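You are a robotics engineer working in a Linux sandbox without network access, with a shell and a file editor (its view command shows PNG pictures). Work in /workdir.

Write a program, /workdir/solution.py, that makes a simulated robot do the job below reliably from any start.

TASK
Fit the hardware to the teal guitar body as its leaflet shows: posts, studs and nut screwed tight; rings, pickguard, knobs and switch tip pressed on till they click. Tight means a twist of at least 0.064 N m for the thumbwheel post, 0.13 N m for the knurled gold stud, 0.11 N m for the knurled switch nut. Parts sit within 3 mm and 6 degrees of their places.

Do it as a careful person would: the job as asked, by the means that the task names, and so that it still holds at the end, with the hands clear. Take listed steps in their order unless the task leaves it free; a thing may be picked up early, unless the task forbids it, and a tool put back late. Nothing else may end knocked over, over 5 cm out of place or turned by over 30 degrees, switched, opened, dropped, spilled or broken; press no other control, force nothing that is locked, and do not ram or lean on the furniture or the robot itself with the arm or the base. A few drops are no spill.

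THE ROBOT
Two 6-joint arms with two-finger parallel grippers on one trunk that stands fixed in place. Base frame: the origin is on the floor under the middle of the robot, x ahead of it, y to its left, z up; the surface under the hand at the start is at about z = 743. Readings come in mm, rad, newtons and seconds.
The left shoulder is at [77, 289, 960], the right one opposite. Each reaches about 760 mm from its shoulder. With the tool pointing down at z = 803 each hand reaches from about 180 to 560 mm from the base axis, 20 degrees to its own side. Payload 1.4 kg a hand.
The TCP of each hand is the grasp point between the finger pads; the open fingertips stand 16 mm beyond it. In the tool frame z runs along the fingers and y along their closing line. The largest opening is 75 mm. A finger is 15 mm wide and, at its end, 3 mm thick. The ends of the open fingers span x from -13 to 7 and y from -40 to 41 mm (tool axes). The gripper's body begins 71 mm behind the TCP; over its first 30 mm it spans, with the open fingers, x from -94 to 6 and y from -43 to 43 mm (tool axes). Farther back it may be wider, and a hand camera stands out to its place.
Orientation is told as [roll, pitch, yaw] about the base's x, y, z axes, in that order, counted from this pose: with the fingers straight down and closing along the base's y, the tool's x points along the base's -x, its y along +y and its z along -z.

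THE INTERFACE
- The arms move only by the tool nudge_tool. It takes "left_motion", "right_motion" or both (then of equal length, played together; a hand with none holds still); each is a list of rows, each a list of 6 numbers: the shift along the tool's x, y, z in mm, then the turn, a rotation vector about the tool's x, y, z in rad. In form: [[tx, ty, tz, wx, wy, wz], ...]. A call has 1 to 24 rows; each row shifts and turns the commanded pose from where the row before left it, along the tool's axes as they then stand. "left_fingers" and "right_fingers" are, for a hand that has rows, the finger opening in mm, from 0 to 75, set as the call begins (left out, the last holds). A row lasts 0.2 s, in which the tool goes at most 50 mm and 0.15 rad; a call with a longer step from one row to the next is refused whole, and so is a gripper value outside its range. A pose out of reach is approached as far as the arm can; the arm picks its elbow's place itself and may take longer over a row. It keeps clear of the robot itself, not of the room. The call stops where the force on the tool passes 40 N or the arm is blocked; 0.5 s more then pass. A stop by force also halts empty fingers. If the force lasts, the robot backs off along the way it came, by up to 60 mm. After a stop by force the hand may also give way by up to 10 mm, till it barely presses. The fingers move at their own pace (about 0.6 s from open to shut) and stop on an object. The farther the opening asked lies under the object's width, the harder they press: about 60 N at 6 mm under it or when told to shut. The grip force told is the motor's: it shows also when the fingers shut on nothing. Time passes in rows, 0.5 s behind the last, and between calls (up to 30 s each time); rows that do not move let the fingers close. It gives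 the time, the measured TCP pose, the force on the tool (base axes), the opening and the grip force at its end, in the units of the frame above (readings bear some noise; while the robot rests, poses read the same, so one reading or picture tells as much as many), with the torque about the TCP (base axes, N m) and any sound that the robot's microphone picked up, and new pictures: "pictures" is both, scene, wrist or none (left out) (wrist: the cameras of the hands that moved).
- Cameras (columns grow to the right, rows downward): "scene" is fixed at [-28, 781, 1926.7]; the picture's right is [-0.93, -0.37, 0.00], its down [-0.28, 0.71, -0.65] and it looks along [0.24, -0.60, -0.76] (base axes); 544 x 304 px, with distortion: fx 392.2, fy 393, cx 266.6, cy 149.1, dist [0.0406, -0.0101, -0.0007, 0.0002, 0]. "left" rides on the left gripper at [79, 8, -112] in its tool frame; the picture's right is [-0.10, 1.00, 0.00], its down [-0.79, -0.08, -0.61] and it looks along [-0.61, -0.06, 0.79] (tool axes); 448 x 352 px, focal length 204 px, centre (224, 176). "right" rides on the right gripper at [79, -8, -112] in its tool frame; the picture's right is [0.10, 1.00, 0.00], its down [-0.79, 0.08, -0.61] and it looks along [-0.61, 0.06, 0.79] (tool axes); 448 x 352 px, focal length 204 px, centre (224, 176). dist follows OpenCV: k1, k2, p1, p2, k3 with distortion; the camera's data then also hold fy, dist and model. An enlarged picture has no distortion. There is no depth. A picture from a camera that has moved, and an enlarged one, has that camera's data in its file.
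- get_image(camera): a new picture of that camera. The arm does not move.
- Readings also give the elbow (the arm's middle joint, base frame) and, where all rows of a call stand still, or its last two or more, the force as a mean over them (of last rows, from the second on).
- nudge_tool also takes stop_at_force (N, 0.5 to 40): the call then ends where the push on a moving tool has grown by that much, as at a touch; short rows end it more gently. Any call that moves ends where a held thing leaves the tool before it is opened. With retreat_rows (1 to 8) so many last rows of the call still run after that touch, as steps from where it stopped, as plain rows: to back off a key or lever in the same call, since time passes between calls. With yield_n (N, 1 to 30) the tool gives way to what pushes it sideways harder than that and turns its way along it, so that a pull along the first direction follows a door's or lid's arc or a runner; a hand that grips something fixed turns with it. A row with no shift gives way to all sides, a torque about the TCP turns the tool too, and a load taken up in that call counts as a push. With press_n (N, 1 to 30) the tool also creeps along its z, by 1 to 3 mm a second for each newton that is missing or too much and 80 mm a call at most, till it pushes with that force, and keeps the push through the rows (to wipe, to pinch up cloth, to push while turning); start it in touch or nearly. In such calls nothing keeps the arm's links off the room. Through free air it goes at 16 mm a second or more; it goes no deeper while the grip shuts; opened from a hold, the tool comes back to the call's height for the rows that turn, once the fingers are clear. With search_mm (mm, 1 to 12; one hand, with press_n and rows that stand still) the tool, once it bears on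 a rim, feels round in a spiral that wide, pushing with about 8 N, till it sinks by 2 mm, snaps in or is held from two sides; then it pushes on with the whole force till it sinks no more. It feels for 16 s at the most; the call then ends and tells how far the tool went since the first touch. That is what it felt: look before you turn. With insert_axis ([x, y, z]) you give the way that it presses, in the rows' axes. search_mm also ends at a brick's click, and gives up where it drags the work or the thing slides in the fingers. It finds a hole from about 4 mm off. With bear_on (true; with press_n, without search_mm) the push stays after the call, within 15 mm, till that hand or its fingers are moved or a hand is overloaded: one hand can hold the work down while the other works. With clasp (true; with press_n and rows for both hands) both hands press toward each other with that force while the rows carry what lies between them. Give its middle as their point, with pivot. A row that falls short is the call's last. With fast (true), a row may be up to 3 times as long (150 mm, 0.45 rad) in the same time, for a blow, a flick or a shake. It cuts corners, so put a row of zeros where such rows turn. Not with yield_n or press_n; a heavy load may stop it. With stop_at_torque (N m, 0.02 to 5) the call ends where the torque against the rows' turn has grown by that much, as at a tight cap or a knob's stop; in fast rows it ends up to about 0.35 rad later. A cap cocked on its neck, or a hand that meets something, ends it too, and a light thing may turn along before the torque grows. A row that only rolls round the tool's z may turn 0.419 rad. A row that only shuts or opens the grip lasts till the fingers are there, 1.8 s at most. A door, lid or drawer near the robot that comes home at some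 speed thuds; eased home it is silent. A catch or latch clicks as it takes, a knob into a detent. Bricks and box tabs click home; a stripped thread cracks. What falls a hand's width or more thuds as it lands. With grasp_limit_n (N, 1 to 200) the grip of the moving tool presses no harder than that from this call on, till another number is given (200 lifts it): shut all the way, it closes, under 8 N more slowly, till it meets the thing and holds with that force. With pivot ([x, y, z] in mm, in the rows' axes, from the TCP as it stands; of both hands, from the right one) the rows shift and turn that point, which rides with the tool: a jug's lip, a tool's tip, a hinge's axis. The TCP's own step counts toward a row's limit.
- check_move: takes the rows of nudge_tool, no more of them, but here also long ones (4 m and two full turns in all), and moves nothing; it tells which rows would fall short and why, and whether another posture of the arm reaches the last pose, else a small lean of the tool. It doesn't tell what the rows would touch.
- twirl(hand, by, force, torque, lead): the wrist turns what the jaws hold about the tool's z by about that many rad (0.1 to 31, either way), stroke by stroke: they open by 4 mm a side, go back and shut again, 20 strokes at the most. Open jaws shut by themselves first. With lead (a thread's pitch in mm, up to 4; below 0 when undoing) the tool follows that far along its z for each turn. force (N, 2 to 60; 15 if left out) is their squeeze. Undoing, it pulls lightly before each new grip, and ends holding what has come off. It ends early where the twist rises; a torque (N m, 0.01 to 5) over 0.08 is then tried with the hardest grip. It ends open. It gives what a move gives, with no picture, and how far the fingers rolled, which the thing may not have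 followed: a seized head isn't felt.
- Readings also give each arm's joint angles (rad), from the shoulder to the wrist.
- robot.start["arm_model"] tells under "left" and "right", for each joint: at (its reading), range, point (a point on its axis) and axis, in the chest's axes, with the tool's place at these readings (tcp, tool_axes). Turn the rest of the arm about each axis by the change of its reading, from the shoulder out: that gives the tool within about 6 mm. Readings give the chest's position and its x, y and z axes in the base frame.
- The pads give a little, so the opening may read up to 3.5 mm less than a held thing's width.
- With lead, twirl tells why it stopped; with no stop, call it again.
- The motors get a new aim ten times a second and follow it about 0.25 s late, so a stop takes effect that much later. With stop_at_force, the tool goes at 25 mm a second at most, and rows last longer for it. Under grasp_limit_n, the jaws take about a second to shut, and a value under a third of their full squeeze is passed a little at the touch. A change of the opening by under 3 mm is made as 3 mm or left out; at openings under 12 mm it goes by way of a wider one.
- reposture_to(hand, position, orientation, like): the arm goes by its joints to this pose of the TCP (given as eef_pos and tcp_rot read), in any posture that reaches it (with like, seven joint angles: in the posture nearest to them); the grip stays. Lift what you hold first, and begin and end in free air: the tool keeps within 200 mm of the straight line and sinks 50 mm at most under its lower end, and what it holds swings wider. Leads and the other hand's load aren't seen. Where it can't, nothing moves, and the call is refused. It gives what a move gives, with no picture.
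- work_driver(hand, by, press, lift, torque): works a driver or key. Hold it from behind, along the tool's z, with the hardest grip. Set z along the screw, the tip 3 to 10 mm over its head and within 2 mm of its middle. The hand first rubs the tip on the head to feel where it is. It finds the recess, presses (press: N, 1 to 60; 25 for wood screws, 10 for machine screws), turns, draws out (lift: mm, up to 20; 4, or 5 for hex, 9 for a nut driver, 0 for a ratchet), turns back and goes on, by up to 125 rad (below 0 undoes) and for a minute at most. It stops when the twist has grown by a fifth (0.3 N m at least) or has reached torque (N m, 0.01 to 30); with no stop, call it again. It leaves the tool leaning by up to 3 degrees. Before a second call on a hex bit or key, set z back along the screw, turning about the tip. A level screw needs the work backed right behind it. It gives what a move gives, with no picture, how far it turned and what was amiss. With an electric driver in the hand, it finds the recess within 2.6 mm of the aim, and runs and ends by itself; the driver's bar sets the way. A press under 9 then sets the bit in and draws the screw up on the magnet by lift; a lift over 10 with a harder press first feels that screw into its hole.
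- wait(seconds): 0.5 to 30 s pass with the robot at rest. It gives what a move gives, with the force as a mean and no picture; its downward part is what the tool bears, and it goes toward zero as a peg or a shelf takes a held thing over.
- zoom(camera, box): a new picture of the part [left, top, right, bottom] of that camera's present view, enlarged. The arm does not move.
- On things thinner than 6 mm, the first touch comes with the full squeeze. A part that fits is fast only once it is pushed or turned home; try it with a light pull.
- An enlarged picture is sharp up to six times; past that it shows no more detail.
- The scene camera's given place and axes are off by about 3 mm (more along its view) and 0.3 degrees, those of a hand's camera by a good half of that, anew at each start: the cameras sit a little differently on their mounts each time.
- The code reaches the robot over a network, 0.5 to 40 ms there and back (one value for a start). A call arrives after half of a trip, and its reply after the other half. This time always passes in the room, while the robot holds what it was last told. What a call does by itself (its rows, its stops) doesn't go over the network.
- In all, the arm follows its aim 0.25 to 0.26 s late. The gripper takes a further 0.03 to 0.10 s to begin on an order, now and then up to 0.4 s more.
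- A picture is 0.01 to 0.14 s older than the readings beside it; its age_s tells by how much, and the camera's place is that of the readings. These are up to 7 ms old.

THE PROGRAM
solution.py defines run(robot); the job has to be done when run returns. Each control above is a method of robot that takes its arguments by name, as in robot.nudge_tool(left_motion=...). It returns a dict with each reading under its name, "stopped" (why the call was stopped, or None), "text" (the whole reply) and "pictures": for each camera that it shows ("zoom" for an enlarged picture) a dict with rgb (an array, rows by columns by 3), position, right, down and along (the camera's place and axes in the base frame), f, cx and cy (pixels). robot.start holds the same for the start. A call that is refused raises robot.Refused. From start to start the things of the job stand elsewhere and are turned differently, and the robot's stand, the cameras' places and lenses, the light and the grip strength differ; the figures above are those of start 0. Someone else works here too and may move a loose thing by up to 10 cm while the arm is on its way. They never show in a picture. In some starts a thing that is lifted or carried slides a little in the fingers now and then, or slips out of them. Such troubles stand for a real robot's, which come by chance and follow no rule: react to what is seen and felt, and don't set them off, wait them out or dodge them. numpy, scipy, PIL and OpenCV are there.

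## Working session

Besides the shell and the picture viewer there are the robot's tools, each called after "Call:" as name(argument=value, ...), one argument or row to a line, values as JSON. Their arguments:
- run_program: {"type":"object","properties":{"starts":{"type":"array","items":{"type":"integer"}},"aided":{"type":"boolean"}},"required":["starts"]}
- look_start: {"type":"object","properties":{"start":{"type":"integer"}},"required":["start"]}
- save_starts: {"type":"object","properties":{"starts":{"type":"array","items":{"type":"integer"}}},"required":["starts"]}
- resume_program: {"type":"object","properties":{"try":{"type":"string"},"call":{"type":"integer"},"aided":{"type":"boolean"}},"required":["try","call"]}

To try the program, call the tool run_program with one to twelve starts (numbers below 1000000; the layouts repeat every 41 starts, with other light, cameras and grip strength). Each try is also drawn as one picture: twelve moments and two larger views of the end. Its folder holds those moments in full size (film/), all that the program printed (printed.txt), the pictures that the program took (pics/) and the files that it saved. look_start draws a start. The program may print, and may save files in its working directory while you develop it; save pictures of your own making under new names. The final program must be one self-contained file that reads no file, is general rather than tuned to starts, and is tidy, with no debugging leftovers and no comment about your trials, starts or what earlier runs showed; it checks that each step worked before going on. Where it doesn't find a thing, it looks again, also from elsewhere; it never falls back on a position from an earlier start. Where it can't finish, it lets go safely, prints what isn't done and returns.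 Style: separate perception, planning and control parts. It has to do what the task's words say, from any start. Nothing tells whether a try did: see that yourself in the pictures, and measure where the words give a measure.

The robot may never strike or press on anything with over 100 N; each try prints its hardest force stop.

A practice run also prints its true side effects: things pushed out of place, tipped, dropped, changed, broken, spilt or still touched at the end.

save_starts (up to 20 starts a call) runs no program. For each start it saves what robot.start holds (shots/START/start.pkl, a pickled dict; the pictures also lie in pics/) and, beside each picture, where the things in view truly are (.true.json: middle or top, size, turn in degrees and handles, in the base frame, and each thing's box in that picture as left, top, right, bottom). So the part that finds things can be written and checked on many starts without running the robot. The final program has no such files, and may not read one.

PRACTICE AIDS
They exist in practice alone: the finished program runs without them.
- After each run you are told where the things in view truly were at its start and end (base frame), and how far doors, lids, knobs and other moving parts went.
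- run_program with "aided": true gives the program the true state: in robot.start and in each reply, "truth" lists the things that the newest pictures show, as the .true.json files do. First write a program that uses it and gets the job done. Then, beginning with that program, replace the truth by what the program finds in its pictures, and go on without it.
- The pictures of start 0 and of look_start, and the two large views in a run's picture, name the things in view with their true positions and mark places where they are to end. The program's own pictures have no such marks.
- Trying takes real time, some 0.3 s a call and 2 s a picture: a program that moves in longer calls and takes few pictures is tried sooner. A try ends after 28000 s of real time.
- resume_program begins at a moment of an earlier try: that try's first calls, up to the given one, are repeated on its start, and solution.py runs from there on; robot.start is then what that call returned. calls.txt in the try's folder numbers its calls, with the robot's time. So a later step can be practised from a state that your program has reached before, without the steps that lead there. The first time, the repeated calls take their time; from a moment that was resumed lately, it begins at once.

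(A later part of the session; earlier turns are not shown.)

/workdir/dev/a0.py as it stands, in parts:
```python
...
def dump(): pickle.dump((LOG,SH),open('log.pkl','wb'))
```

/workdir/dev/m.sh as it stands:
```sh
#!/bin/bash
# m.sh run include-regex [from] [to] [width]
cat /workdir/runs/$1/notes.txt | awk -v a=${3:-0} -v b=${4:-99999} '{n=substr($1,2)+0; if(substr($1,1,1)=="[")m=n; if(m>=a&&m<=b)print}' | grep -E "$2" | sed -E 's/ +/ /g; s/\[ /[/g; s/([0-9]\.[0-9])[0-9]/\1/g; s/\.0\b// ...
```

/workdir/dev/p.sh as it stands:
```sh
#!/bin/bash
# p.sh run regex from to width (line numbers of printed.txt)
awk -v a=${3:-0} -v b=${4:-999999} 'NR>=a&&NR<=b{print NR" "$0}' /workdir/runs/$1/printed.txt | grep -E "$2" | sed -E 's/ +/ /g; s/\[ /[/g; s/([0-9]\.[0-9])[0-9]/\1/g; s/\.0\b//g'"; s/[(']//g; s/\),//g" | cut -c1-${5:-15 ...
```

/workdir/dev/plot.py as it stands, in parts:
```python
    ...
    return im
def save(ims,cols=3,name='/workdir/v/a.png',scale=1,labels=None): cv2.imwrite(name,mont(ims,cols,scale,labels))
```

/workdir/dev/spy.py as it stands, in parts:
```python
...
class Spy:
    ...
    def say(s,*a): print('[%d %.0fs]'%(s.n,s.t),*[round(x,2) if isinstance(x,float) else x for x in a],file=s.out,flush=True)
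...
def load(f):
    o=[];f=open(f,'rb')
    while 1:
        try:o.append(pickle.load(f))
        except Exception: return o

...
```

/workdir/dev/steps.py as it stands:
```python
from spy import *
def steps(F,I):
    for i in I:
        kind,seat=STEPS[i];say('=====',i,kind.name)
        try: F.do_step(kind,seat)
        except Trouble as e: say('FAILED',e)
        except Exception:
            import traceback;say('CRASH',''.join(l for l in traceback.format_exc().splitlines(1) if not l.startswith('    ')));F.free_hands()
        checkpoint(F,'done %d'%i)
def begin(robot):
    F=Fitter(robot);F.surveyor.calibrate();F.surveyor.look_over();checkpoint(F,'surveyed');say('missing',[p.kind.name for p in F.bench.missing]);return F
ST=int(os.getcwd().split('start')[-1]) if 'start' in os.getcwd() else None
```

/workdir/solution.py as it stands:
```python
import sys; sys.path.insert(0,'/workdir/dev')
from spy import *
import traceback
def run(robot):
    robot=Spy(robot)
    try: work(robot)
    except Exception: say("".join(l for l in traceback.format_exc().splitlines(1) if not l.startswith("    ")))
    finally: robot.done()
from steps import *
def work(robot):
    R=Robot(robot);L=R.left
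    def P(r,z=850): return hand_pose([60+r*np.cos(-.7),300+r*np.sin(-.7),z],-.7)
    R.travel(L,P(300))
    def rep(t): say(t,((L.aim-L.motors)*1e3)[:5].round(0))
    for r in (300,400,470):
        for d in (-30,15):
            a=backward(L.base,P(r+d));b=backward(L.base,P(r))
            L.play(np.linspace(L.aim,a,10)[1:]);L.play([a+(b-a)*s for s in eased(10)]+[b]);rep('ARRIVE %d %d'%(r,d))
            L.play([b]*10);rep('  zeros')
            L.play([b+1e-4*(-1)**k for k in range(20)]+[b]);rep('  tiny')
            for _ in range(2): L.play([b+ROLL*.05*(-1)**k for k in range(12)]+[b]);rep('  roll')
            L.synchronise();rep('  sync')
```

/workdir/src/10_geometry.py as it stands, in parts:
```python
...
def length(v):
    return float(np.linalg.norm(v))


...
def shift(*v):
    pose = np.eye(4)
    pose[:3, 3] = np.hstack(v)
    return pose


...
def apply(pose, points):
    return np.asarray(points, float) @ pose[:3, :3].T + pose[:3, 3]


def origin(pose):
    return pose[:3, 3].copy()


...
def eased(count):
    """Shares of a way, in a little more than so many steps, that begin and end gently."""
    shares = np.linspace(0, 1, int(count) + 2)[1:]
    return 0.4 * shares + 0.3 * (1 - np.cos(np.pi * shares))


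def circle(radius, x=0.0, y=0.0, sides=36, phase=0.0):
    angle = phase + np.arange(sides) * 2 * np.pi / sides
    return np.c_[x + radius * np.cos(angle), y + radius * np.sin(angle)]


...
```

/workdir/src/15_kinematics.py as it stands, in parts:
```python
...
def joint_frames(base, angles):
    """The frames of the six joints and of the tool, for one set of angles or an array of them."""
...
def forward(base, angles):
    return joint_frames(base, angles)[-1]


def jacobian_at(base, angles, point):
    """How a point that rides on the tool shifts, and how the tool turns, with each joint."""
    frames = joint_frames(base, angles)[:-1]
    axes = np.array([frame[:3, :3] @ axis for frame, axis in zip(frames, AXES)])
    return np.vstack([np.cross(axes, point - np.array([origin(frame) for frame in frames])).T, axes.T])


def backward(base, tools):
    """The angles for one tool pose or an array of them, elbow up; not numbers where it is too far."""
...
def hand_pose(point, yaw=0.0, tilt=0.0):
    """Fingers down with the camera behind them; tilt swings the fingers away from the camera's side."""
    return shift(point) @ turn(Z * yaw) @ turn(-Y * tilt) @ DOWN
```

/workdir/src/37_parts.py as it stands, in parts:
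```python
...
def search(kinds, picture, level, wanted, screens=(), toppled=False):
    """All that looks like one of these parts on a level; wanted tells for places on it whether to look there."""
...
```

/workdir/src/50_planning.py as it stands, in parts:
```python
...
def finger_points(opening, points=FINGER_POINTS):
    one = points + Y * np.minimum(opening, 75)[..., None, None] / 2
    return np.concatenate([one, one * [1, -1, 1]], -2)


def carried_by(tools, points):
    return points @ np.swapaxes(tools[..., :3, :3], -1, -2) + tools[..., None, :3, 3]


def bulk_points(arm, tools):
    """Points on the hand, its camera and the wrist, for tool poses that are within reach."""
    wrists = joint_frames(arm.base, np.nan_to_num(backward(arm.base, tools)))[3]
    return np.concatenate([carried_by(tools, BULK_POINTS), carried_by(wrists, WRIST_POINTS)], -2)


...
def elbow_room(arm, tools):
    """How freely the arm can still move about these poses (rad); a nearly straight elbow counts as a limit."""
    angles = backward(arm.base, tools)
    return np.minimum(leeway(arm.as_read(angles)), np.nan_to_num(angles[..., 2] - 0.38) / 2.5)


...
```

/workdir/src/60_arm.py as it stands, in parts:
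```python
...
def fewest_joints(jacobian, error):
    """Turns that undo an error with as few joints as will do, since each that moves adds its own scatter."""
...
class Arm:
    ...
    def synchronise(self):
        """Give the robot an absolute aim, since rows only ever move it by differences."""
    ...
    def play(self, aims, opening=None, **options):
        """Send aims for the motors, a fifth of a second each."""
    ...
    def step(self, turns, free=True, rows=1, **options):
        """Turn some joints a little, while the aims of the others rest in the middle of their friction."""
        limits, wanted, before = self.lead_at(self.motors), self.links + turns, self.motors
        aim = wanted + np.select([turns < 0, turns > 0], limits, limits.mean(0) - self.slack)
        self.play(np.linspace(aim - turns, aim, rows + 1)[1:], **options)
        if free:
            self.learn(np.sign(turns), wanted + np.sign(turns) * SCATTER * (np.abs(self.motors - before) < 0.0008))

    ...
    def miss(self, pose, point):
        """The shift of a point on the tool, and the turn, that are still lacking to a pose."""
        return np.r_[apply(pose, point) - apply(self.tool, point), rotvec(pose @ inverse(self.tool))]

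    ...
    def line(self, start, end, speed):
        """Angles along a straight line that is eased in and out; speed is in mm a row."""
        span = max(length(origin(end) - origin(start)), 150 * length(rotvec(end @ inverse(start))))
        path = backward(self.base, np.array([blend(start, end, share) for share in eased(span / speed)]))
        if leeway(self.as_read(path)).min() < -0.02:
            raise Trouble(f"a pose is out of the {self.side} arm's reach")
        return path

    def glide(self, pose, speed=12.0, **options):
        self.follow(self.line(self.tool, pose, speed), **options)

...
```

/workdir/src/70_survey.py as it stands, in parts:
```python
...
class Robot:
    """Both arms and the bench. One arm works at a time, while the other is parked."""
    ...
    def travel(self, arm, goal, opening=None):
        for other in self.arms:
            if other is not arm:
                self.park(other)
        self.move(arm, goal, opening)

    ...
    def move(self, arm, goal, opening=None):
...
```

Call:
run_program(
  starts=[2],
  aided=true,
)

```text
start 2: the program ran to its end; ended at 105 s after 39 calls; force stops 0; side effects: none; picture: runs/026_start2/film.png
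truly, at the start (base frame, mm): cream humbucker middle [243.0, -538.0, 751.0], turned 46.0 degrees; silver humbucker middle [257.0, -460.0, 751.0], turned 84.0 degrees; black humbucker middle [214.0, -632.0, 751.0], turned -169.0 degrees; saddle bridge middle [487.0, 80.0, 746.0], turned -60.0 degrees; gold tailpiece middle [349.0, 303.0, 747.0], turned -37.0 degrees; round switch plate middle [394.0, -560.0, 746.0], turned -158.0 degrees; thumbwheel post middle [247.0, 211.0, 755.0], turned -153.0 degrees; thumbwheel post middle [450.0, 198.0, 755.0], turned -109.0 degrees; knurled gold stud middle [628.0, 120.0, 753.0], turned 104.0 degrees; knurled gold stud middle [234.0, 164.0, 753.0], turned 67.0 degrees; pickup ring middle [607.0, -468.0, 744.0], turned -55.0 degrees; pickup ring middle [380.0, -548.0, 744.0], turned -119.0 degrees; pickup ring middle [377.0, -662.0, 744.0], turned 84.0 degrees; cream pickguard middle [486.0, -515.0, 755.0], turned -90.0 degrees; amber volume knob middle [532.0, 302.0, 748.0], turned 174.0 degrees; amber volume knob middle [469.0, 142.0, 748.0], turned -126.0 degrees
truly, at the end (base frame, mm): cream humbucker middle [243.0, -538.0, 751.0], turned 46.0 degrees; silver humbucker middle [257.0, -460.0, 751.0], turned 84.0 degrees; black humbucker middle [214.0, -632.0, 751.0], turned -169.0 degrees; saddle bridge middle [487.0, 80.0, 746.0], turned -60.0 degrees; gold tailpiece middle [349.0, 303.0, 747.0], turned -37.0 degrees; round switch plate middle [394.0, -560.0, 746.0], turned -158.0 degrees; thumbwheel post middle [247.0, 211.0, 755.0], turned -153.0 degrees; thumbwheel post middle [450.0, 198.0, 755.0], turned -109.0 degrees; knurled gold stud middle [628.0, 120.0, 753.0], turned 104.0 degrees; knurled gold stud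 middle [234.0, 164.0, 753.0], turned 67.0 degrees; pickup ring middle [607.0, -468.0, 744.0], turned -55.0 degrees; pickup ring middle [380.0, -548.0, 744.0], turned -119.0 degrees; pickup ring middle [377.0, -662.0, 744.0], turned 84.0 degrees; cream pickguard middle [486.0, -515.0, 755.0], turned -90.0 degrees; amber volume knob middle [532.0, 302.0, 748.0], turned 174.0 degrees; amber volume knob middle [469.0, 142.0, 748.0], turned -126.0 degrees
  r = _umath_linalg.det(a, signature=signature)
```

```bash
cd /workdir && dev/m.sh 026_start2 .
```

```text
[6 12s] ARRIVE 300 -30 [-0. 11. -13. 9. 4.]
[7 14s] zeros [0. 11. -12. 9. 4.]
[8 19s] tiny [-0. 7. -3. 4. 4.]
[9 22s] roll [1. 4. -2. 2. 2.]
[10 25s] roll [2. 5. -2. 2. -2.]
[11 26s] sync [2. 5. -2. 2. -2.]
[13 32s] ARRIVE 300 15 [-0. -18. 11. -11. -2.]
[14 34s] zeros [-0. -18. 11. -10. -2.]
[15 39s] tiny [0. -16. 11. -11. -2.]
[16 42s] roll [-2. -12. 2. -6. -0.]
[17 45s] roll [-2. -7. -2. -4. -0.]
[18 46s] sync [-0. -7. -2. -4. -0.]
[20 51s] ARRIVE 400 -30 [-2. 13. -10. 7. -0.]
[21 54s] zeros [-2. 12. -9. 7. -0.]
[22 58s] tiny [-2. 12. -7. 6. -0.]
[23 62s] roll [-0. 9. -7. 6. -0.]
[24 65s] roll [-4. 10. -10. 6. -0.]
[25 65s] sync [-2. 8. -7. 4. -0.]
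[27 71s] ARRIVE 400 15 [-1. -17. 7. -7. -0.]
[28 73s] zeros [-1. -17. 7. -7. -0.]
[29 78s] tiny [0. -10. -7. 2. -0.]
[30 81s] roll [-2. -10. -5. 2. -0.]
[31 84s] roll [-1. -10. -7. 5. -0.]
[32 85s] sync [-1. -9. -7. 3. -0.]
[34 90s] ARRIVE 470 -30 [-2. 32. -44. 25. -0.]
[35 93s] zeros [-2. 33. -43. 26. -0.]
[36 98s] tiny [-2. 4. 8. -0. -0.]
[37 101s] roll [-2. -5. 3. -1. -0.]
[38 104s] roll [-0. 5. -17. 14. -2.]
[39 105s] sync [-0. 5. -14. 9. -2.]
[39 105s] Traceback (most recent call last):
 File "solution.py", line 6, in run
 File "solution.py", line 18, in work
 File "/workdir/src/60_arm.py", line 137, in play
 File "/workdir/src/60_arm.py", line 131, in rows
 File "scipy/spatial/transform/_rotation.pyx", line 1159, in scipy.spatial.transform._rotation.Rotation.from_matrix
numpy.linalg.LinAlgError: SVD did not converge
[39 105s] real 41 cpu 1 {'reposture_to': (7, 3), 'nudge_tool': (32, 38)}
```

```bash
cd /workdir && cat dev/head.txt - > solution.py <<'E'
from steps import *
def work(robot):
    R=Robot(robot);L=R.left
    def P(r,z=850): return hand_pose([60+r*np.cos(-.7),300+r*np.sin(-.7),z],-.7)
    R.travel(L,P(300))
    def e(): return int(round((L.aim-L.motors)[2]*1e3))
    b=backward(L.base,P(468));say(b)
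    def arrive(d,n=10):
        a=backward(L.base,P(468+d));L.play(np.linspace(L.aim,a,6)[1:]);L.play([a+(b-a)*s for s in eased(n)]+[b]);return e()
    def series(f,n=10):
        o=[]
        for k in range(n): f(k);o.append(e())
        return o
    say('arrivals',[arrive(-30) for _ in range(6)],[arrive(-30,2) for _ in range(4)],[arrive(-8,2) for _ in range(4)])
    say('tiny1',arrive(-30),series(lambda k:L.play([b+1e-4*(-1)**k]),14))
    say('tiny1e-6',arrive(-30),series(lambda k:L.play([b+1e-6*(-1)**k])))
    say('zero',arrive(-30),series(lambda k:L.play([b])))
    say('tiny6',arrive(-30),series(lambda k:L.play([b+1e-4*(-1)**j for j in range(6)])))
    say('roll',arrive(-30),series(lambda k:L.play([b+ROLL*.05*(-1)**k])))
    say('az',arrive(-30),series(lambda k:L.play([b+np.eye(6)[0]*.01*(-1)**k])))
    say('sync',arrive(-30),series(lambda k:L.synchronise(),4))
E
```

```text
(no output)
```

Call:
run_program(
  starts=[2],
)

```text
start 2: the program ran to its end; ended at 150 s after 114 calls; force stops 0; side effects: none; picture: runs/027_start2/film.png
truly, at the start (base frame, mm): cream humbucker middle [243.0, -538.0, 751.0], turned 46.0 degrees; silver humbucker middle [257.0, -460.0, 751.0], turned 84.0 degrees; black humbucker middle [214.0, -632.0, 751.0], turned -169.0 degrees; saddle bridge middle [487.0, 80.0, 746.0], turned -60.0 degrees; gold tailpiece middle [349.0, 303.0, 747.0], turned -37.0 degrees; round switch plate middle [394.0, -560.0, 746.0], turned -158.0 degrees; thumbwheel post middle [247.0, 211.0, 755.0], turned -153.0 degrees; thumbwheel post middle [450.0, 198.0, 755.0], turned -109.0 degrees; knurled gold stud middle [628.0, 120.0, 753.0], turned 104.0 degrees; knurled gold stud middle [234.0, 164.0, 753.0], turned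 67.0 degrees; pickup ring middle [607.0, -468.0, 744.0], turned -55.0 degrees; pickup ring middle [380.0, -548.0, 744.0], turned -119.0 degrees; pickup ring middle [377.0, -662.0, 744.0], turned 84.0 degrees; cream pickguard middle [486.0, -515.0, 755.0], turned -90.0 degrees; amber volume knob middle [532.0, 302.0, 748.0], turned 174.0 degrees; amber volume knob middle [469.0, 142.0, 748.0], turned -126.0 degrees
truly, at the end (base frame, mm): cream humbucker middle [243.0, -538.0, 751.0], turned 46.0 degrees; silver humbucker middle [257.0, -460.0, 751.0], turned 84.0 degrees; black humbucker middle [214.0, -632.0, 751.0], turned -169.0 degrees; saddle bridge middle [487.0, 80.0, 746.0], turned -60.0 degrees; gold tailpiece middle [349.0, 303.0, 747.0], turned -37.0 degrees; round switch plate middle [394.0, -560.0, 746.0], turned -158.0 degrees; thumbwheel post middle [247.0, 211.0, 755.0], turned -153.0 degrees; thumbwheel post middle [450.0, 198.0, 755.0], turned -109.0 degrees; knurled gold stud middle [628.0, 120.0, 753.0], turned 104.0 degrees; knurled gold stud middle [234.0, 164.0, 753.0], turned 67.0 degrees; pickup ring middle [607.0, -468.0, 744.0], turned -55.0 degrees; pickup ring middle [380.0, -548.0, 744.0], turned -119.0 degrees; pickup ring middle [377.0, -662.0, 744.0], turned 84.0 degrees; cream pickguard middle [486.0, -515.0, 755.0], turned -90.0 degrees; amber volume knob middle [532.0, 302.0, 748.0], turned 174.0 degrees; amber volume knob middle [469.0, 142.0, 748.0], turned -126.0 degrees
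```

```bash
cd /workdir && dev/m.sh 027_start2 .
```

```text
[4 6s] [-0.7 1.1 0.5 1.4 0. -0. ]
[32 57s] arrivals [-6, 8, 20, 2, 41, -26] [-9, 4, -9, -11] [11, 13, -4, -15]
[48 72s] tiny1 -5 [-5, -5, 3, 3, 3, 4, 8, 7, 7, 18, 19, 18, 20, 16]
[60 84s] tiny1e-6 8 [8, 9, 9, 9, 9, 10, 10, 6, 7, 7]
[72 96s] zero -8 [-3, -3, -3, -3, -2, -2, -2, -1, -1, -1]
[84 118s] tiny6 7 [15, 12, 15, 11, 17, 8, 9, 36, 26, 15]
[96 130s] roll 1 [13, 6, 1, -3, -1, 6, 1, 20, 27, 25]
[108 143s] az -25 [-22, -26, -17, 29, 24, 29, 25, -6, 32, 15]
[114 150s] sync 22 [22, 26, 26, 26]
[114 150s] real 67 cpu 1 {'reposture_to': (6, 2), 'nudge_tool': (108, 65)}
```

```bash
cd /workdir && cat dev/head.txt - > solution.py <<'E'
from steps import *
import re
def rows_to(arm,poses):
    P=np.array([forward(arm.base,arm.aim),*poses]);st=np.linalg.inv(P[:-1])@P[1:]
    return np.c_[st[:,:3,3],Rotation.from_matrix(st[:,:3,:3]).as_rotvec()].tolist()
def work(robot):
    R=Robot(robot);L=R.left;rng=np.random.default_rng(ST)
    R.travel(L,hand_pose([330,100,900]))
    if ST==19:
        out=[]
        while len(out)<900:
            p=np.r_[rng.uniform(150,290),rng.uniform(-220,720),rng.choice([755,800,900])]
            T=hand_pose(p,np.arctan2(p[1]-300,p[0]-60)+rng.uniform(-2,2),rng.choice([0,0,rng.uniform(-.7,.7)]))
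            if elbow_room(L,T)<0.05 or bulk_points(L,T)[:,0].min()>185: continue
            t=robot.check_move(left_motion=rows_to(L,[T]))['text'];out.append((T,t))
        pickle.dump(out,open('map.pkl','wb'));return
    log=[]
    for x,y,far in [(333,-120,0),(333,-120,1),(333,-60,1),(333,0,1),(333,80,1)]:
        if far: R.move(R.right,hand_pose([240,-430,1000],-.6))
        T=np.array([hand_pose([x,y,830],a) for a in np.arange(24)*np.pi/12]);T=T[elbow_room(L,T).argmax()]
        R.move(L,T);L.trim[:]=0;W=np.diag([2,2,.54,40,40,4]);ns=[]
        for k in range(14):
            G=shift(rng.normal(size=3)*1.5)@T;L.glide(shift(4*Z)@G,5)
            for n in range(10):
                e=W@L.miss(G,30*Z)
                if length(e)<1: break
                t=fewest_joints(W@jacobian_at(L.base,L.angles,apply(L.tool,30*Z)),e);b=L.motors;a=L.aim;L.step(t)
                log.append((x,y,far,t,b,a,L.motors,L.aim,L.trim.copy()))
            ns.append(n)
        say(x,y,far,L.motors,ns,L.trim.ravel()*1e3)
    pickle.dump(log,open('log.pkl','wb'))
E
```

```text
(no output)
```

Call:
run_program(
  starts=[2,19],
  aided=true,
)

```text
start 2: the program ran to its end; ended at 315 s after 350 calls; force stops 0; side effects: none; picture: runs/028_start2/film.png
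truly, at the start (base frame, mm): cream humbucker middle [243.0, -538.0, 751.0], turned 46.0 degrees; silver humbucker middle [257.0, -460.0, 751.0], turned 84.0 degrees; black humbucker middle [214.0, -632.0, 751.0], turned -169.0 degrees; saddle bridge middle [487.0, 80.0, 746.0], turned -60.0 degrees; gold tailpiece middle [349.0, 303.0, 747.0], turned -37.0 degrees; round switch plate middle [394.0, -560.0, 746.0], turned -158.0 degrees; thumbwheel post middle [247.0, 211.0, 755.0], turned -153.0 degrees; thumbwheel post middle [450.0, 198.0, 755.0], turned -109.0 degrees; knurled gold stud middle [628.0, 120.0, 753.0], turned 104.0 degrees; knurled gold stud middle [234.0, 164.0, 753.0], turned 67.0 degrees; pickup ring middle [607.0, -468.0, 744.0], turned -55.0 degrees; pickup ring middle [380.0, -548.0, 744.0], turned -119.0 degrees; pickup ring middle [377.0, -662.0, 744.0], turned 84.0 degrees; cream pickguard middle [486.0, -515.0, 755.0], turned -90.0 degrees; amber volume knob middle [532.0, 302.0, 748.0], turned 174.0 degrees; amber volume knob middle [469.0, 142.0, 748.0], turned -126.0 degrees
truly, at the end (base frame, mm): cream humbucker middle [243.0, -538.0, 751.0], turned 46.0 degrees; silver humbucker middle [257.0, -460.0, 751.0], turned 84.0 degrees; black humbucker middle [214.0, -632.0, 751.0], turned -169.0 degrees; saddle bridge middle [487.0, 80.0, 746.0], turned -60.0 degrees; gold tailpiece middle [349.0, 303.0, 747.0], turned -37.0 degrees; round switch plate middle [394.0, -560.0, 746.0], turned -158.0 degrees; thumbwheel post middle [247.0, 211.0, 755.0], turned -153.0 degrees; thumbwheel post middle [450.0, 198.0, 755.0], turned -109.0 degrees; knurled gold stud middle [628.0, 120.0, 753.0], turned 104.0 degrees; knurled gold stud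 middle [234.0, 164.0, 753.0], turned 67.0 degrees; pickup ring middle [607.0, -468.0, 744.0], turned -55.0 degrees; pickup ring middle [380.0, -548.0, 744.0], turned -119.0 degrees; pickup ring middle [377.0, -662.0, 744.0], turned 84.0 degrees; cream pickguard middle [486.0, -515.0, 755.0], turned -90.0 degrees; amber volume knob middle [532.0, 302.0, 748.0], turned 174.0 degrees; amber volume knob middle [469.0, 142.0, 748.0], turned -126.0 degrees

start 19: the program ran to its end; ended at 24 s after 904 calls; force stops 0; side effects: none; picture: runs/028_start19/film.png
truly, at the start (base frame, mm): cream humbucker middle [296.0, -617.0, 751.0], turned -31.0 degrees; silver humbucker middle [293.0, -471.0, 751.0], turned -96.0 degrees; black humbucker middle [271.0, -536.0, 751.0], turned -99.0 degrees; saddle bridge middle [552.0, 164.0, 746.0], turned 1.0 degrees; gold tailpiece middle [736.0, 65.0, 747.0], turned 124.0 degrees; round switch plate middle [598.0, -653.0, 741.0], turned -162.0 degrees; thumbwheel post middle [383.0, 236.0, 755.0], turned -75.0 degrees; thumbwheel post middle [458.0, 296.0, 755.0], turned -22.0 degrees; knurled gold stud middle [499.0, 160.0, 753.0], turned -88.0 degrees; knurled gold stud middle [551.0, 274.0, 753.0], turned 72.0 degrees; pickup ring middle [685.0, -575.0, 744.0], turned 120.0 degrees; pickup ring middle [405.0, -502.0, 744.0], turned -135.0 degrees; pickup ring middle [431.0, -628.0, 744.0], turned -114.0 degrees; cream pickguard middle [536.0, -515.0, 755.0], turned -90.0 degrees; amber volume knob middle [690.0, 170.0, 748.0], turned -23.0 degrees; amber volume knob middle [319.0, 312.0, 748.0], turned 108.0 degrees
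truly, at the end (base frame, mm): cream humbucker middle [296.0, -617.0, 751.0], turned -31.0 degrees; silver humbucker middle [293.0, -471.0, 751.0], turned -96.0 degrees; black humbucker middle [271.0, -536.0, 751.0], turned -99.0 degrees; saddle bridge middle [552.0, 164.0, 746.0], turned 1.0 degrees; gold tailpiece middle [736.0, 65.0, 747.0], turned 124.0 degrees; round switch plate middle [598.0, -653.0, 741.0], turned -162.0 degrees; thumbwheel post middle [383.0, 236.0, 755.0], turned -75.0 degrees; thumbwheel post middle [458.0, 296.0, 755.0], turned -22.0 degrees; knurled gold stud middle [499.0, 160.0, 753.0], turned -88.0 degrees; knurled gold stud middle [551.0, 274.0, 753.0], turned 72.0 degrees; pickup ring middle [685.0, -575.0, 744.0], turned 120.0 degrees; pickup ring middle [405.0, -502.0, 744.0], turned -135.0 degrees; pickup ring middle [431.0, -628.0, 744.0], turned -114.0 degrees; cream pickguard middle [536.0, -515.0, 755.0], turned -90.0 degrees; amber volume knob middle [690.0, 170.0, 748.0], turned -23.0 degrees; amber volume knob middle [319.0, 312.0, 748.0], turned 108.0 degrees
```

```bash
cd /workdir && dev/m.sh 028_start2 . 0 99999 220; dev/m.sh 028_start19 .
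```

```text
[76 74s] 333 -120 0 [-1 0.9 0.9 1.2 -0 -1.7] [5, 3, 5, 1, 6, 4, 7, 4, 5, 2, 8, 2, 2, 2] [-2.4 -2.7 -0 -0.5 3.6 3.5 1.3 -0.4 2.4 0.2 -1.8 -2.7]
[155 142s] 333 -120 1 [-1 0.9 0.9 1.2 0. -1.8] [6, 1, 2, 2, 8, 4, 5, 4, 9, 3, 8, 3, 3, 4] [-2.3 -0.6 -0.8 1.6 2.5 3 0.8 1.3 -1.2 -2.2 -2.2 -2.4]
[220 204s] 333 -60 1 [-0.8 0.8 1.3 1 0 1.5] [1, 1, 2, 7, 2, 4, 8, 6, 2, 2, 5, 3, 2, 3] [-1.5 -2.5 -0.3 0.8 2.6 0 0.6 3 0.3 -2.4 -3.8 -4.5 ]
[286 261s] 333 0 1 [-0.7 0.6 1.5 0.9 0 1.5] [8, 2, 2, 2, 7, 2, 4, 2, 2, 2, 9, 5, 2, 1] [-1.9 -3.1 0.3 -2.5 0 2.8 1.4 4.8 0.1 -3.3 -2.2 -2.3]
[350 315s] 333 80 1 [-0.5 0.4 1.8 0.8 -0. 1.3] [2, 4, 3, 2, 4, 4, 6, 3, 4, 3, 3, 3, 6, 1] [-2.5 -1.8 0.1 1.4 1.1 3.4 -1.4 4.6 -0.7 -1.8 -3.7 -2.3]
[350 315s] real 148 cpu 3 {'reposture_to': (2, 1), 'nudge_tool': (348, 145)}
[904 6s] real 87 cpu 3 {'reposture_to': (2, 1), 'nudge_tool': (2, 2), 'check_move': (900, 83)}
```

```bash
cd /workdir/dev && cat > d61.py <<'E'
from spy import *
import re,collections
O=pickle.load(open('/workdir/runs/028_start19/map.pkl','rb'))
class A: base=np.array([60,300,959.9])
print(collections.Counter(re.sub(r'[\d.]+','',t)[:90] for T,t in O))
im=np.full((500,1500,3),255,np.uint8)
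D=[]
for T,t in O:
    P=np.vstack([bulk_points(A,T),carried_by(T,finger_points(75))]);p=P[P[:,0].argmin()]
    c=(0,0,255) if 'body' in t else (255,0,0) if 'other' in t else (0,160,0) if 'short' not in t else (0,0,0)
    m=re.search(r'short by ([\d.]+)',t);D.append((T,'body' in t,'short' in t,float(m[1]) if m else 0))
    cv2.circle(im,(int((p[1]+300)*1.4),int((p[0]-20)*2.8)),3 if p[2]<900 else 6,c,1 if p[2]>900 else -1)
for y in range(-300,800,100): cv2.putText(im,str(y),(int((y+300)*1.4),495),0,.5,(0,0,0))
for x in range(40,200,20): cv2.putText(im,str(x),(0,int((x-20)*2.8)),0,.5,(0,0,0));cv2.line(im,(30,int((x-20)*2.8)),(1500,int((x-20)*2.8)),(200,200,200))
cv2.imwrite('/workdir/v/a.png',im);pickle.dump(D,open('selfcol.pkl','wb'))
E
python d61.py
```

```text
Counter({'every row is in reach': 589, "left hand would fall short: row  (row : the arm would meet the robot's body; short by  mm ": 299, 'left hand would fall short: row  (row : joint  at its end ( is at the shoulder); short by ': 7, 'left hand would fall short: row  (row : the arm would meet the other arm; short by  mm and': 5})
```

View /workdir/v/a.png

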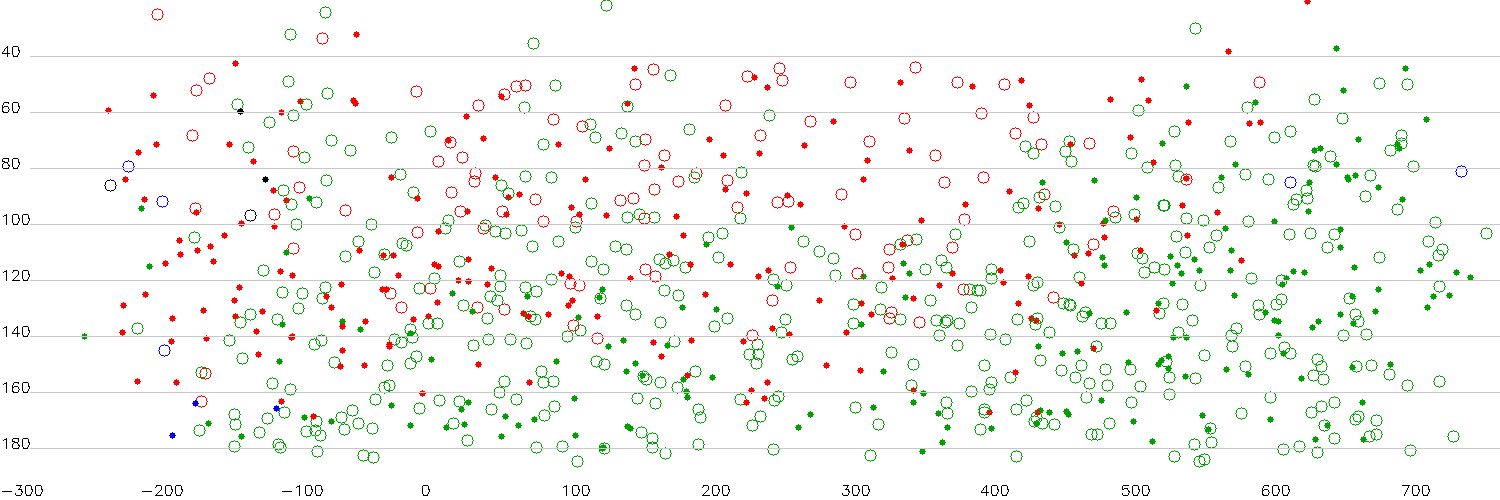

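```bash
cd /workdir/dev && cat > d62.py <<'E'
from spy import *
D=[d for d in pickle.load(open('selfcol.pkl','rb')) if d[1] or not d[2]]
base=np.array([60,300,959.9])
T=np.array([d[0] for d in D]);hit=np.array([d[1] for d in D]);sh=np.array([d[3] for d in D])
F=joint_frames(base,backward(base,T))
pts={'elbow':F[2][:,:3,3],'w3':F[3][:,:3,3],'w4':F[4][:,:3,3]}
for x in (-44,0,79):
  for z in (0,-60,-112): pts[f't{x},{z}']=carried_by(T,np.array([[x,0,z]]))[:,0]
def dist(p,x0,y0,z0):
    d=np.c_[p[:,0]-x0,np.abs(p[:,1])-y0,p[:,2]-z0];return np.linalg.norm(np.maximum(d,0),axis=1)+np.minimum(d.max(1),0)
N=list(pts)
def score(v): return np.min([dist(pts[n],*v[:3])-v[3+i] for i,n in enumerate(N)],axis=0)
from scipy.optimize import minimize
best=None;rng=np.random.default_rng(0)
for k in range(12):
    v=np.r_[100,350,930,np.full(len(N),40.)]+rng.normal(size=3+len(N))*20
    r=minimize(lambda v:np.logaddexp(0,np.where(hit,1,-1)*score(v)/4).clip(0,4).sum(),v,method='Powell')
    if best is None or r.fun<best.fun: best=r
v=best.x;s=score(v);print(best.fun,v[:3],dict(zip(N,v[3:].round())),((s<0)!=hit).sum())
w=np.argmin([dist(pts[n],*v[:3])-v[3+i] for i,n in enumerate(N)],axis=0);print({N[i]:int((hit&(w==i)).sum()) for i in set(w)})
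for i in np.flatnonzero(hit&(s>3))[:25]: print(origin(T[i]).round(),s[i].round(),sh[i],backward(base,T[i]))
E
python d62.py
```

```text
152.99636473582137 [104.51 436.85 803.58] {'elbow': np.float64(11.0), 'w3': np.float64(37.0), 'w4': np.float64(25.0), 't-44,0': np.float64(-29.0), 't-44,-60': np.float64(137.0), 't-44,-112': np.float64(29.0), 't0,0': np.float64(19.0), 't0,-60': np.float64(19.0), 't0,-112': np.float64(45.0), 't79,0': np.float64(-4.0), 't79,-60': np.float64(14.0), 't79,-112': np.float64(68.0)} 53
{'t79,-112': 16, 't-44,-60': 283}
[181. 516. 755.] 6.0 134.0 [1.15 0.45 2.3  0.4  0.   0.54]
[175. 258. 900.] 35.0 4.0 [-0.64 -0.48  2.51  1.12  0.   -0.92]
[156. 388. 900.] 42.0 81.0 [ 0.72 -0.34  2.43  1.06  0.   -0.06]
[167. 568. 755.] 8.0 207.0 [1.34 0.45 2.28 0.4  0.   1.53]
[151. 283. 900.] 42.0 47.0 [-0.21 -0.37  2.47  1.16  0.   -0.03]
[154. 318. 900.] 38.0 38.0 [ 0.36 -0.65  2.56  1.14  0.05  0.58]
[263. 276. 755.] 13.0 25.0 [-0.11  0.18  2.69  0.08  0.15  0.64]
[227. 333. 800.] 11.0 13.0 [ 0.33 -0.16  2.75  0.47 -0.39 -1.36]
[202. 228. 900.] 60.0 49.0 [-0.57 -0.94  2.72  0.76  0.16  0.22]
[154. 533. 900.] 71.0 164.0 [ 1.17 -0.29  2.42  0.56  0.04  0.08]
[153. 274. 900.] 33.0 37.0 [-0.35 -0.74  2.59  1.25 -0.21 -1.37]
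[153. 583. 800.] 44.0 187.0 [1.39 0.39 2.12 0.63 0.   1.14]
[185. 239. 900.] 59.0 32.0 [-0.49 -0.7   2.59  0.93  0.12  0.33]
[159. 643. 755.] 71.0 221.0 [1.41 0.61 1.99 0.54 0.   1.7 ]
[249. 352. 800.] 5.0 5.0 [0.49 0.02 2.61 0.52 0.   1.41]
[153. 268. 900.] 7.0 31.0 [-1.14 -0.54  2.61  1.23  0.22 -0.95]
[176. 619. 755.] 54.0 241.0 [ 1.53  0.67  2.06  0.45 -0.4   1.46]
[206. 259. 800.] 7.0 10.0 [-0.39 -0.01  2.63  0.52  0.   -0.4 ]
[198. 216. 900.] 62.0 25.0 [-0.51 -0.59  2.55  0.84 -0.11 -0.32]
[152. 258. 900.] 29.0 35.0 [ 0.02 -0.7   2.6   1.25  0.    1.35]
[190. 441. 900.] 53.0 148.0 [ 0.92 -0.8   2.71  0.58 -0.16 -0.21]
[159. 568. 755.] 31.0 198.0 [1.34 0.51 2.18 0.45 0.   0.9 ]
[183. 321. 900.] 44.0 17.0 [ 0.29 -0.58  2.53  1.14  0.16  1.28]
[171. 289. 900.] 44.0 23.0 [-0.3  -0.56  2.53  1.32  0.37  1.96]
[169. 272. 900.] 37.0 24.0 [-0.31 -0.65  2.56  1.23 -0.22 -1.54]
```

```bash
cd /workdir/dev && cat > d62.py <<'E'
from spy import *
D=[d for d in pickle.load(open('selfcol.pkl','rb')) if (d[1] or not d[2]) and d[3]<115]
base=np.array([60,300,959.9])
T=np.array([d[0] for d in D]);hit=np.array([d[1] for d in D]);sh=np.array([d[3] for d in D])
def dist(p,x0,y0,z0):
    d=np.c_[p[:,0]-x0,np.abs(p[:,1])-y0,p[:,2]-z0];return np.linalg.norm(np.maximum(d,0),axis=1)+np.minimum(d.max(1),0)
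def parts(v):
    p=carried_by(T,np.array([[v[0],0,v[1]]]))[:,0];c=carried_by(T,np.array([[v[10],0,v[11]]]))[:,0]
    return np.array([dist(p,*v[2:5])-v[5],np.linalg.norm(p-v[6:9],axis=1)-v[9],dist(c,*v[2:5])-v[12],np.linalg.norm(c-v[6:9],axis=1)-v[9]+v[5]-v[12]])
def score(v): return parts(v).min(0)
from scipy.optimize import minimize
R=[];rng=np.random.default_rng(0)
for k in range(16):
    v=np.r_[-44,-60,104,400,800,137,60,300,920,130,79,-112,60]+rng.normal(size=13)*12
    R.append(minimize(lambda v:np.logaddexp(0,np.where(hit,1,-1)*score(v)/3).clip(0,5).sum(),v,method='Powell'))
for r in sorted(R,key=lambda r:-r.fun)[-3:]: v=r.x;s=score(v);print(r.fun.round(),v.round(),((s<0)!=hit).sum(),np.bincount(parts(v).argmin(0)[hit]))
for i in np.flatnonzero(hit&(s>3))[:14]: print(origin(T[i]).round(),s[i].round(),sh[i],backward(base,T[i]))
print(np.sort(s[~hit])[:10])
E
python d62.py
```

```text
55.0 [ -41.  -73.  112.  426.  824.  127.   41.  295. 1005.  155.  110. -130.   51.] 24 [228  10  14   6]
55.0 [ -41.  -71.  113.  426.  822.  127.   42.  297.  996.  152.  112. -128.   51.] 24 [228  10  14   6]
55.0 [ -41.  -71.  113.  426.  821.  127.   41.  297. 1002.  154.  111. -127.   50.] 23 [228  10  14   6]
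[ 261. -117.  800.] 4.0 14.0 [-1.21  0.97  1.11  1.06  0.   -1.1 ]
[175. 258. 900.] 5.0 4.0 [-0.64 -0.48  2.51  1.12  0.   -0.92]
[198. 517. 755.] 4.0 111.0 [1.1  0.38 2.39 0.34 0.1  1.24]
[251. 446. 755.] 20.0 96.0 [ 0.77  0.26  2.6   0.11 -0.39 -1.13]
[227. 333. 800.] 6.0 13.0 [ 0.33 -0.16  2.75  0.47 -0.39 -1.36]
[249. 352. 800.] 6.0 5.0 [0.49 0.02 2.61 0.52 0.   1.41]
[206. 259. 800.] 5.0 10.0 [-0.39 -0.01  2.63  0.52  0.   -0.4 ]
[-9.62 -7.3  -6.45 -6.06 -4.32 -3.74 -2.34 -1.86 -1.46 -1.35]
```

```bash
cd /workdir && ls shots/2 shots/2/pics 2>/dev/null | head -20; python - <<'E'
import cv2,glob,numpy as np
ims=[cv2.resize(cv2.imread(glob.glob(f'/workdir/shots/{s}/**/*scene.png',recursive=True)[0]),None,fx=1.4,fy=1.4) for s in (2,16,9,3)]
cv2.imwrite('/workdir/v/a.png',np.vstack([np.hstack(ims[:2]),np.hstack(ims[2:])]))
E
```

```text
shots/2:
pics
start.pkl

shots/2/pics:
000_left.json
000_left.png
000_left.true.json
000_right.json
000_right.png
000_right.true.json
000_scene.json
000_scene.png
000_scene.true.json
```

View /workdir/v/a.png

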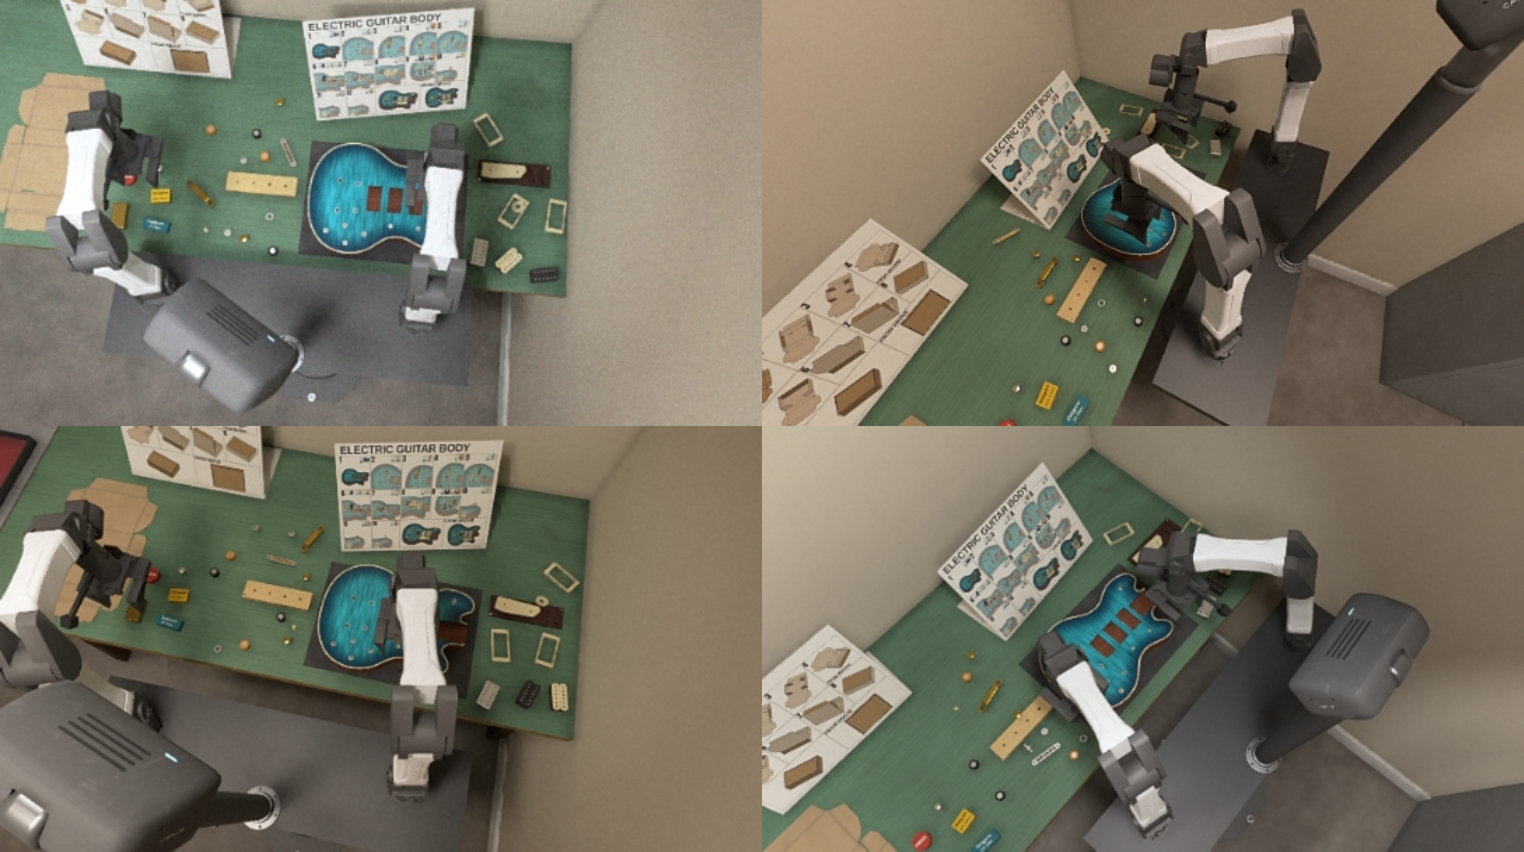

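```bash
cd /workdir && for s in 4 16 19 9; do echo $s $(wc -l < runs/024_start$s/calls.txt) $(grep -cE 'zoom|get_image' runs/024_start$s/calls.txt) $(tail -1 runs/024_start$s/calls.txt); done; dev/p.sh 024_start16 ' at |MISSED|pressed|closed|plan' 238 283 130; echo; dev/p.sh 024_start4 'plan|TROUBLE|sweep|Stopp|drag' 0 99999 170 | sed -E 's/total.*put [0-9.inf]+//; s/mins.*//' | awk '{k=$2$3$4} k!=p||$2=="TROUBLE"{print} {p=k}' | head -50
```

```text
4 4217 1697 4217 3909.7 s nudge_tool
16 1933 651 1933 1952.1 s nudge_tool
19 2590 1291 2590 2503.8 s nudge_tool
9 278 162 278 365.8 s nudge_tool
238 plan tailpiece n 1 total 0 pick 0 put 0 left tilt 0 0 from [558.4 307.2 744.9] to 0 [419.1 80.5 785.5] mins [0 inf] [0. 1.8]
240 plan tailpiece n 1 total 0.1 pick 0.1 put 0 left tilt 0 0 from [556.5 303.5 745. ] to 0 [419.1 80.5 785.5] mins [0.1 inf] [0. 
252 closed 17.1 17.2 [0.4 0 -0]
256 at [0.2 1 13.9 0.3 0 -0.1] F [-0 0.1 0.5] open 17.1
259 at [-0.8 -1.1 3.6 -0.2 0.5 -0] F [0. -0.9 2.9] open 17.1
268 at [0.2 0.8 5.9 0.2 0.2 -0] F [-0.9 -0.7 -1. ] open 17.1
271 at [-0.2 -0.1 0.7 -0.1 0.5 -0] F [-2.9 1. 2.6] open 17.1
274 at [-0.3 -0.1 0.6 -0.1 -0 0.1 ] F [2.4 -1.9 -0.6] open 17.1
275 pressed 4 [0.4 0.4 6.6] [] [-0.7 -0.4 -1.1 0 -0 0.1 ]
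278 at [-0.4 -0.2 0.7 -0. -0.1 0.1] F [-2.2 1.5 -0.4] open 17.1
281 at [-0.4 -0.1 0.6 -0 -0.2 0.1] F [0.9 0.3 -1.3] open 33.3
282 plan gold stud n 1 total 0 pick 0 put 0 left tilt 0 0 from [498.8 235.5 748.5] to 0 [460 82.4 775.5] mins [0. inf] [0 1.5]

35 plan thumbwheel post n 1  left tilt 0.4 0.4 from [605.5 99.6 753.9] to 0 [452.1 -82.4 777.5] 
76 sweep right 0 4.1
134 plan thumbwheel post n 1  left tilt 0 -0 from [480.9 155.1 753.9] to 0 [378 -80.1 777.7] 
498 TROUBLE the thumbwheel post does not go in [fit_part, 70 insert, 170 enter, 153)]
504 plan thumbwheel post n 1  right tilt 0 -0 from [340.7 -79.2 802.4] to 0 [379.5 -80.2 777.3] 
543 sweep right 0 4.1
608 plan tailpiece n 1  left tilt 0.1 0.1 from [561.1 185.9 744.3 ] to 0 [414.3 -32.5 786.4] 
611 TROUBLE the tailpiece is not where it was [fit_part, 67 fetch, 91 approach, 111 approach, 31 sight_part, 15)]
615 plan tailpiece n 1  left tilt 0.1 0.1 from [542 101.5 745.2] to 0 [417.6 -33.6 785.6] 
972 TROUBLE the tailpiece does not go in [fit_part, 70 insert, 170 enter, 153)]
978 plan tailpiece n 1  left tilt 0 0 from [283.3 151.5 747.1] to 0 [417.6 -33.8 784.2] 
1319 TROUBLE the tailpiece does not go in [fit_part, 70 insert, 170 enter, 153)]
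1325 plan tailpiece n 1  left tilt 0 0 from [292.8 152.9 747] to 0 [417.3 -32.9 785.7] 
1682 TROUBLE the tailpiece does not go in [fit_part, 70 insert, 170 enter, 153)]
1688 plan tailpiece n 1  left tilt 0 0 from [292.4 164.8 746.9 ] to 0 [417.2 -33 784] 
2045 TROUBLE the tailpiece does not go in [fit_part, 70 insert, 170 enter, 153)]
2051 plan tailpiece n 1  left tilt 0 0 from [292 163.3 746.8] to 0 [416.8 -32.9 785.8] 
2409 TROUBLE the tailpiece does not go in [fit_part, 70 insert, 170 enter, 153)]
2415 plan tailpiece n 1  left tilt 0 0 from [292.1 162.5 747] to 0 [417.2 -33 784.4] 
2461 TROUBLE the left arm: stopped in row 1 left hand): the force on the tool passed its limit at 40 N the readings are from after the stop); the commanded pose is now th
2464 plan tailpiece n 1  left tilt 0 0 from [293.8 162.4 746.9] to 0 [416.9 -32.7 785.7 ] 
2514 plan gold stud n 1  left tilt 0.2 0.2 from [337.5 199.9 750.1] to 0 [457 -35.1 776.1] 
2554 sweep right 0 4
2615 TROUBLE the fingers missed the gold stud [fit_part, 79 screw, 226 check_grip, 50)]
2621 sweep right 0.1 4
2783 plan gold stud n 1  left tilt -0 0 from [398.1 360.1 752.6] to 0 [376.5 -29.3 776.7] 
2869 sweep left 0.1 2.6
3085 plan bridge n 1  left tilt 0.2 0.2 from [324 283.7 746. ] to 0 [415 -81.6 793.7] 
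3135 plan black humbucker n 1  right tilt -0 -0 from [284 -511.8 751.3] to 0 [413.2 -128.4 773.1] 
3232 plan silver humbucker n 1  right tilt -0 0 from [262.5 -402.5 745.8] to 0 [412.2 -182.8 773.2 ] 
3285 plan cream humbucker n 109  right tilt 0.6 0.6 from [260.3 -605.7 754.2 ] to 51 [286. 146. 741.1] 
3355 plan pickup ring n 1  right tilt -0 0 from [417.3 -439.7 745.1 ] to 0 [412.2 -127.1 784] 
3403 TROUBLE the pickup ring is not seated [fit_part, 82)]
3409 plan pickup ring n 1  right tilt 0 0 from [418 -523.8 745] to 0 [413 -183 785.1 ] 
3508 plan pickguard n 1  right tilt -0.1 -0 from [536.5 -482.2 757.7] to 0 [339 -212.3 791.7] 
3528 TROUBLE the fingers missed the pickguard [fit_part, 67 fetch, 97 take, 56 check_grip, 50)]
3532 drag pickguard -0.6 [-30.9 -1.8 0. ] tilt 0.8 side 0.6 [-32.3 24.4 19.5]
3534 drag pickguard -0.5 [-30.9 -1.9 0. ] tilt 0.7 side 0.5 [-32.7 27.2 20.7 ]
3537 drag pickguard -0.4 [-30.9 -1.9 0. ] tilt 0.7 side 0.5 [-33.3 29.5 16.7]
3539 drag pickguard -0.5 [-30.9 -1.9 0. ] tilt 0.7 side 0.6 [-32.7 27.6 19.7]
3542 drag pickguard -0.4 [-30.9 -1.9 0. ] tilt 0.6 side 0.5 [-33.5 29 17.9]
3544 drag pickguard -0.5 [-30.9 -1.9 0. ] tilt 0.7 side 0.6 [-32.7 27.4 20.1]
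3547 drag pickguard -0.6 [-30.9 -1.9 0. ] tilt 0.6 side 0.5 [-33.1 25.7 17.9]
3549 drag pickguard -0.5 [-30.9 -1.9 0. ] tilt 0.7 side 0.6 [-32.7 26.8 21.1]
3554 drag pickguard -0.6 [-30.9 -1.9 0. ] tilt 0.8 side 0.6 [-32.4 23.1 21.4]
3562 drag pickguard -0.4 [-30.9 -1.9 0. ] tilt 0.6 side 0.5 [-33.4 28.6 18.8]
3564 drag pickguard -0.5 [-30.9 -1.9 0. ] tilt 0.8 side 0.6 [-32.7 26.3 22.1]
3568 TROUBLE the pickguard does not get to its place [fit_part, 67 fetch, 102)]
3571 drag pickguard -0.6 [-30.9 -1.8 0. ] tilt 0.8 side 0.6 [-32.3 23.4 21]
3573 drag pickguard -0.5 [-30.9 -1.9 0. ] tilt 0.7 side 0.6 [-32.7 26.7 21.2]
```

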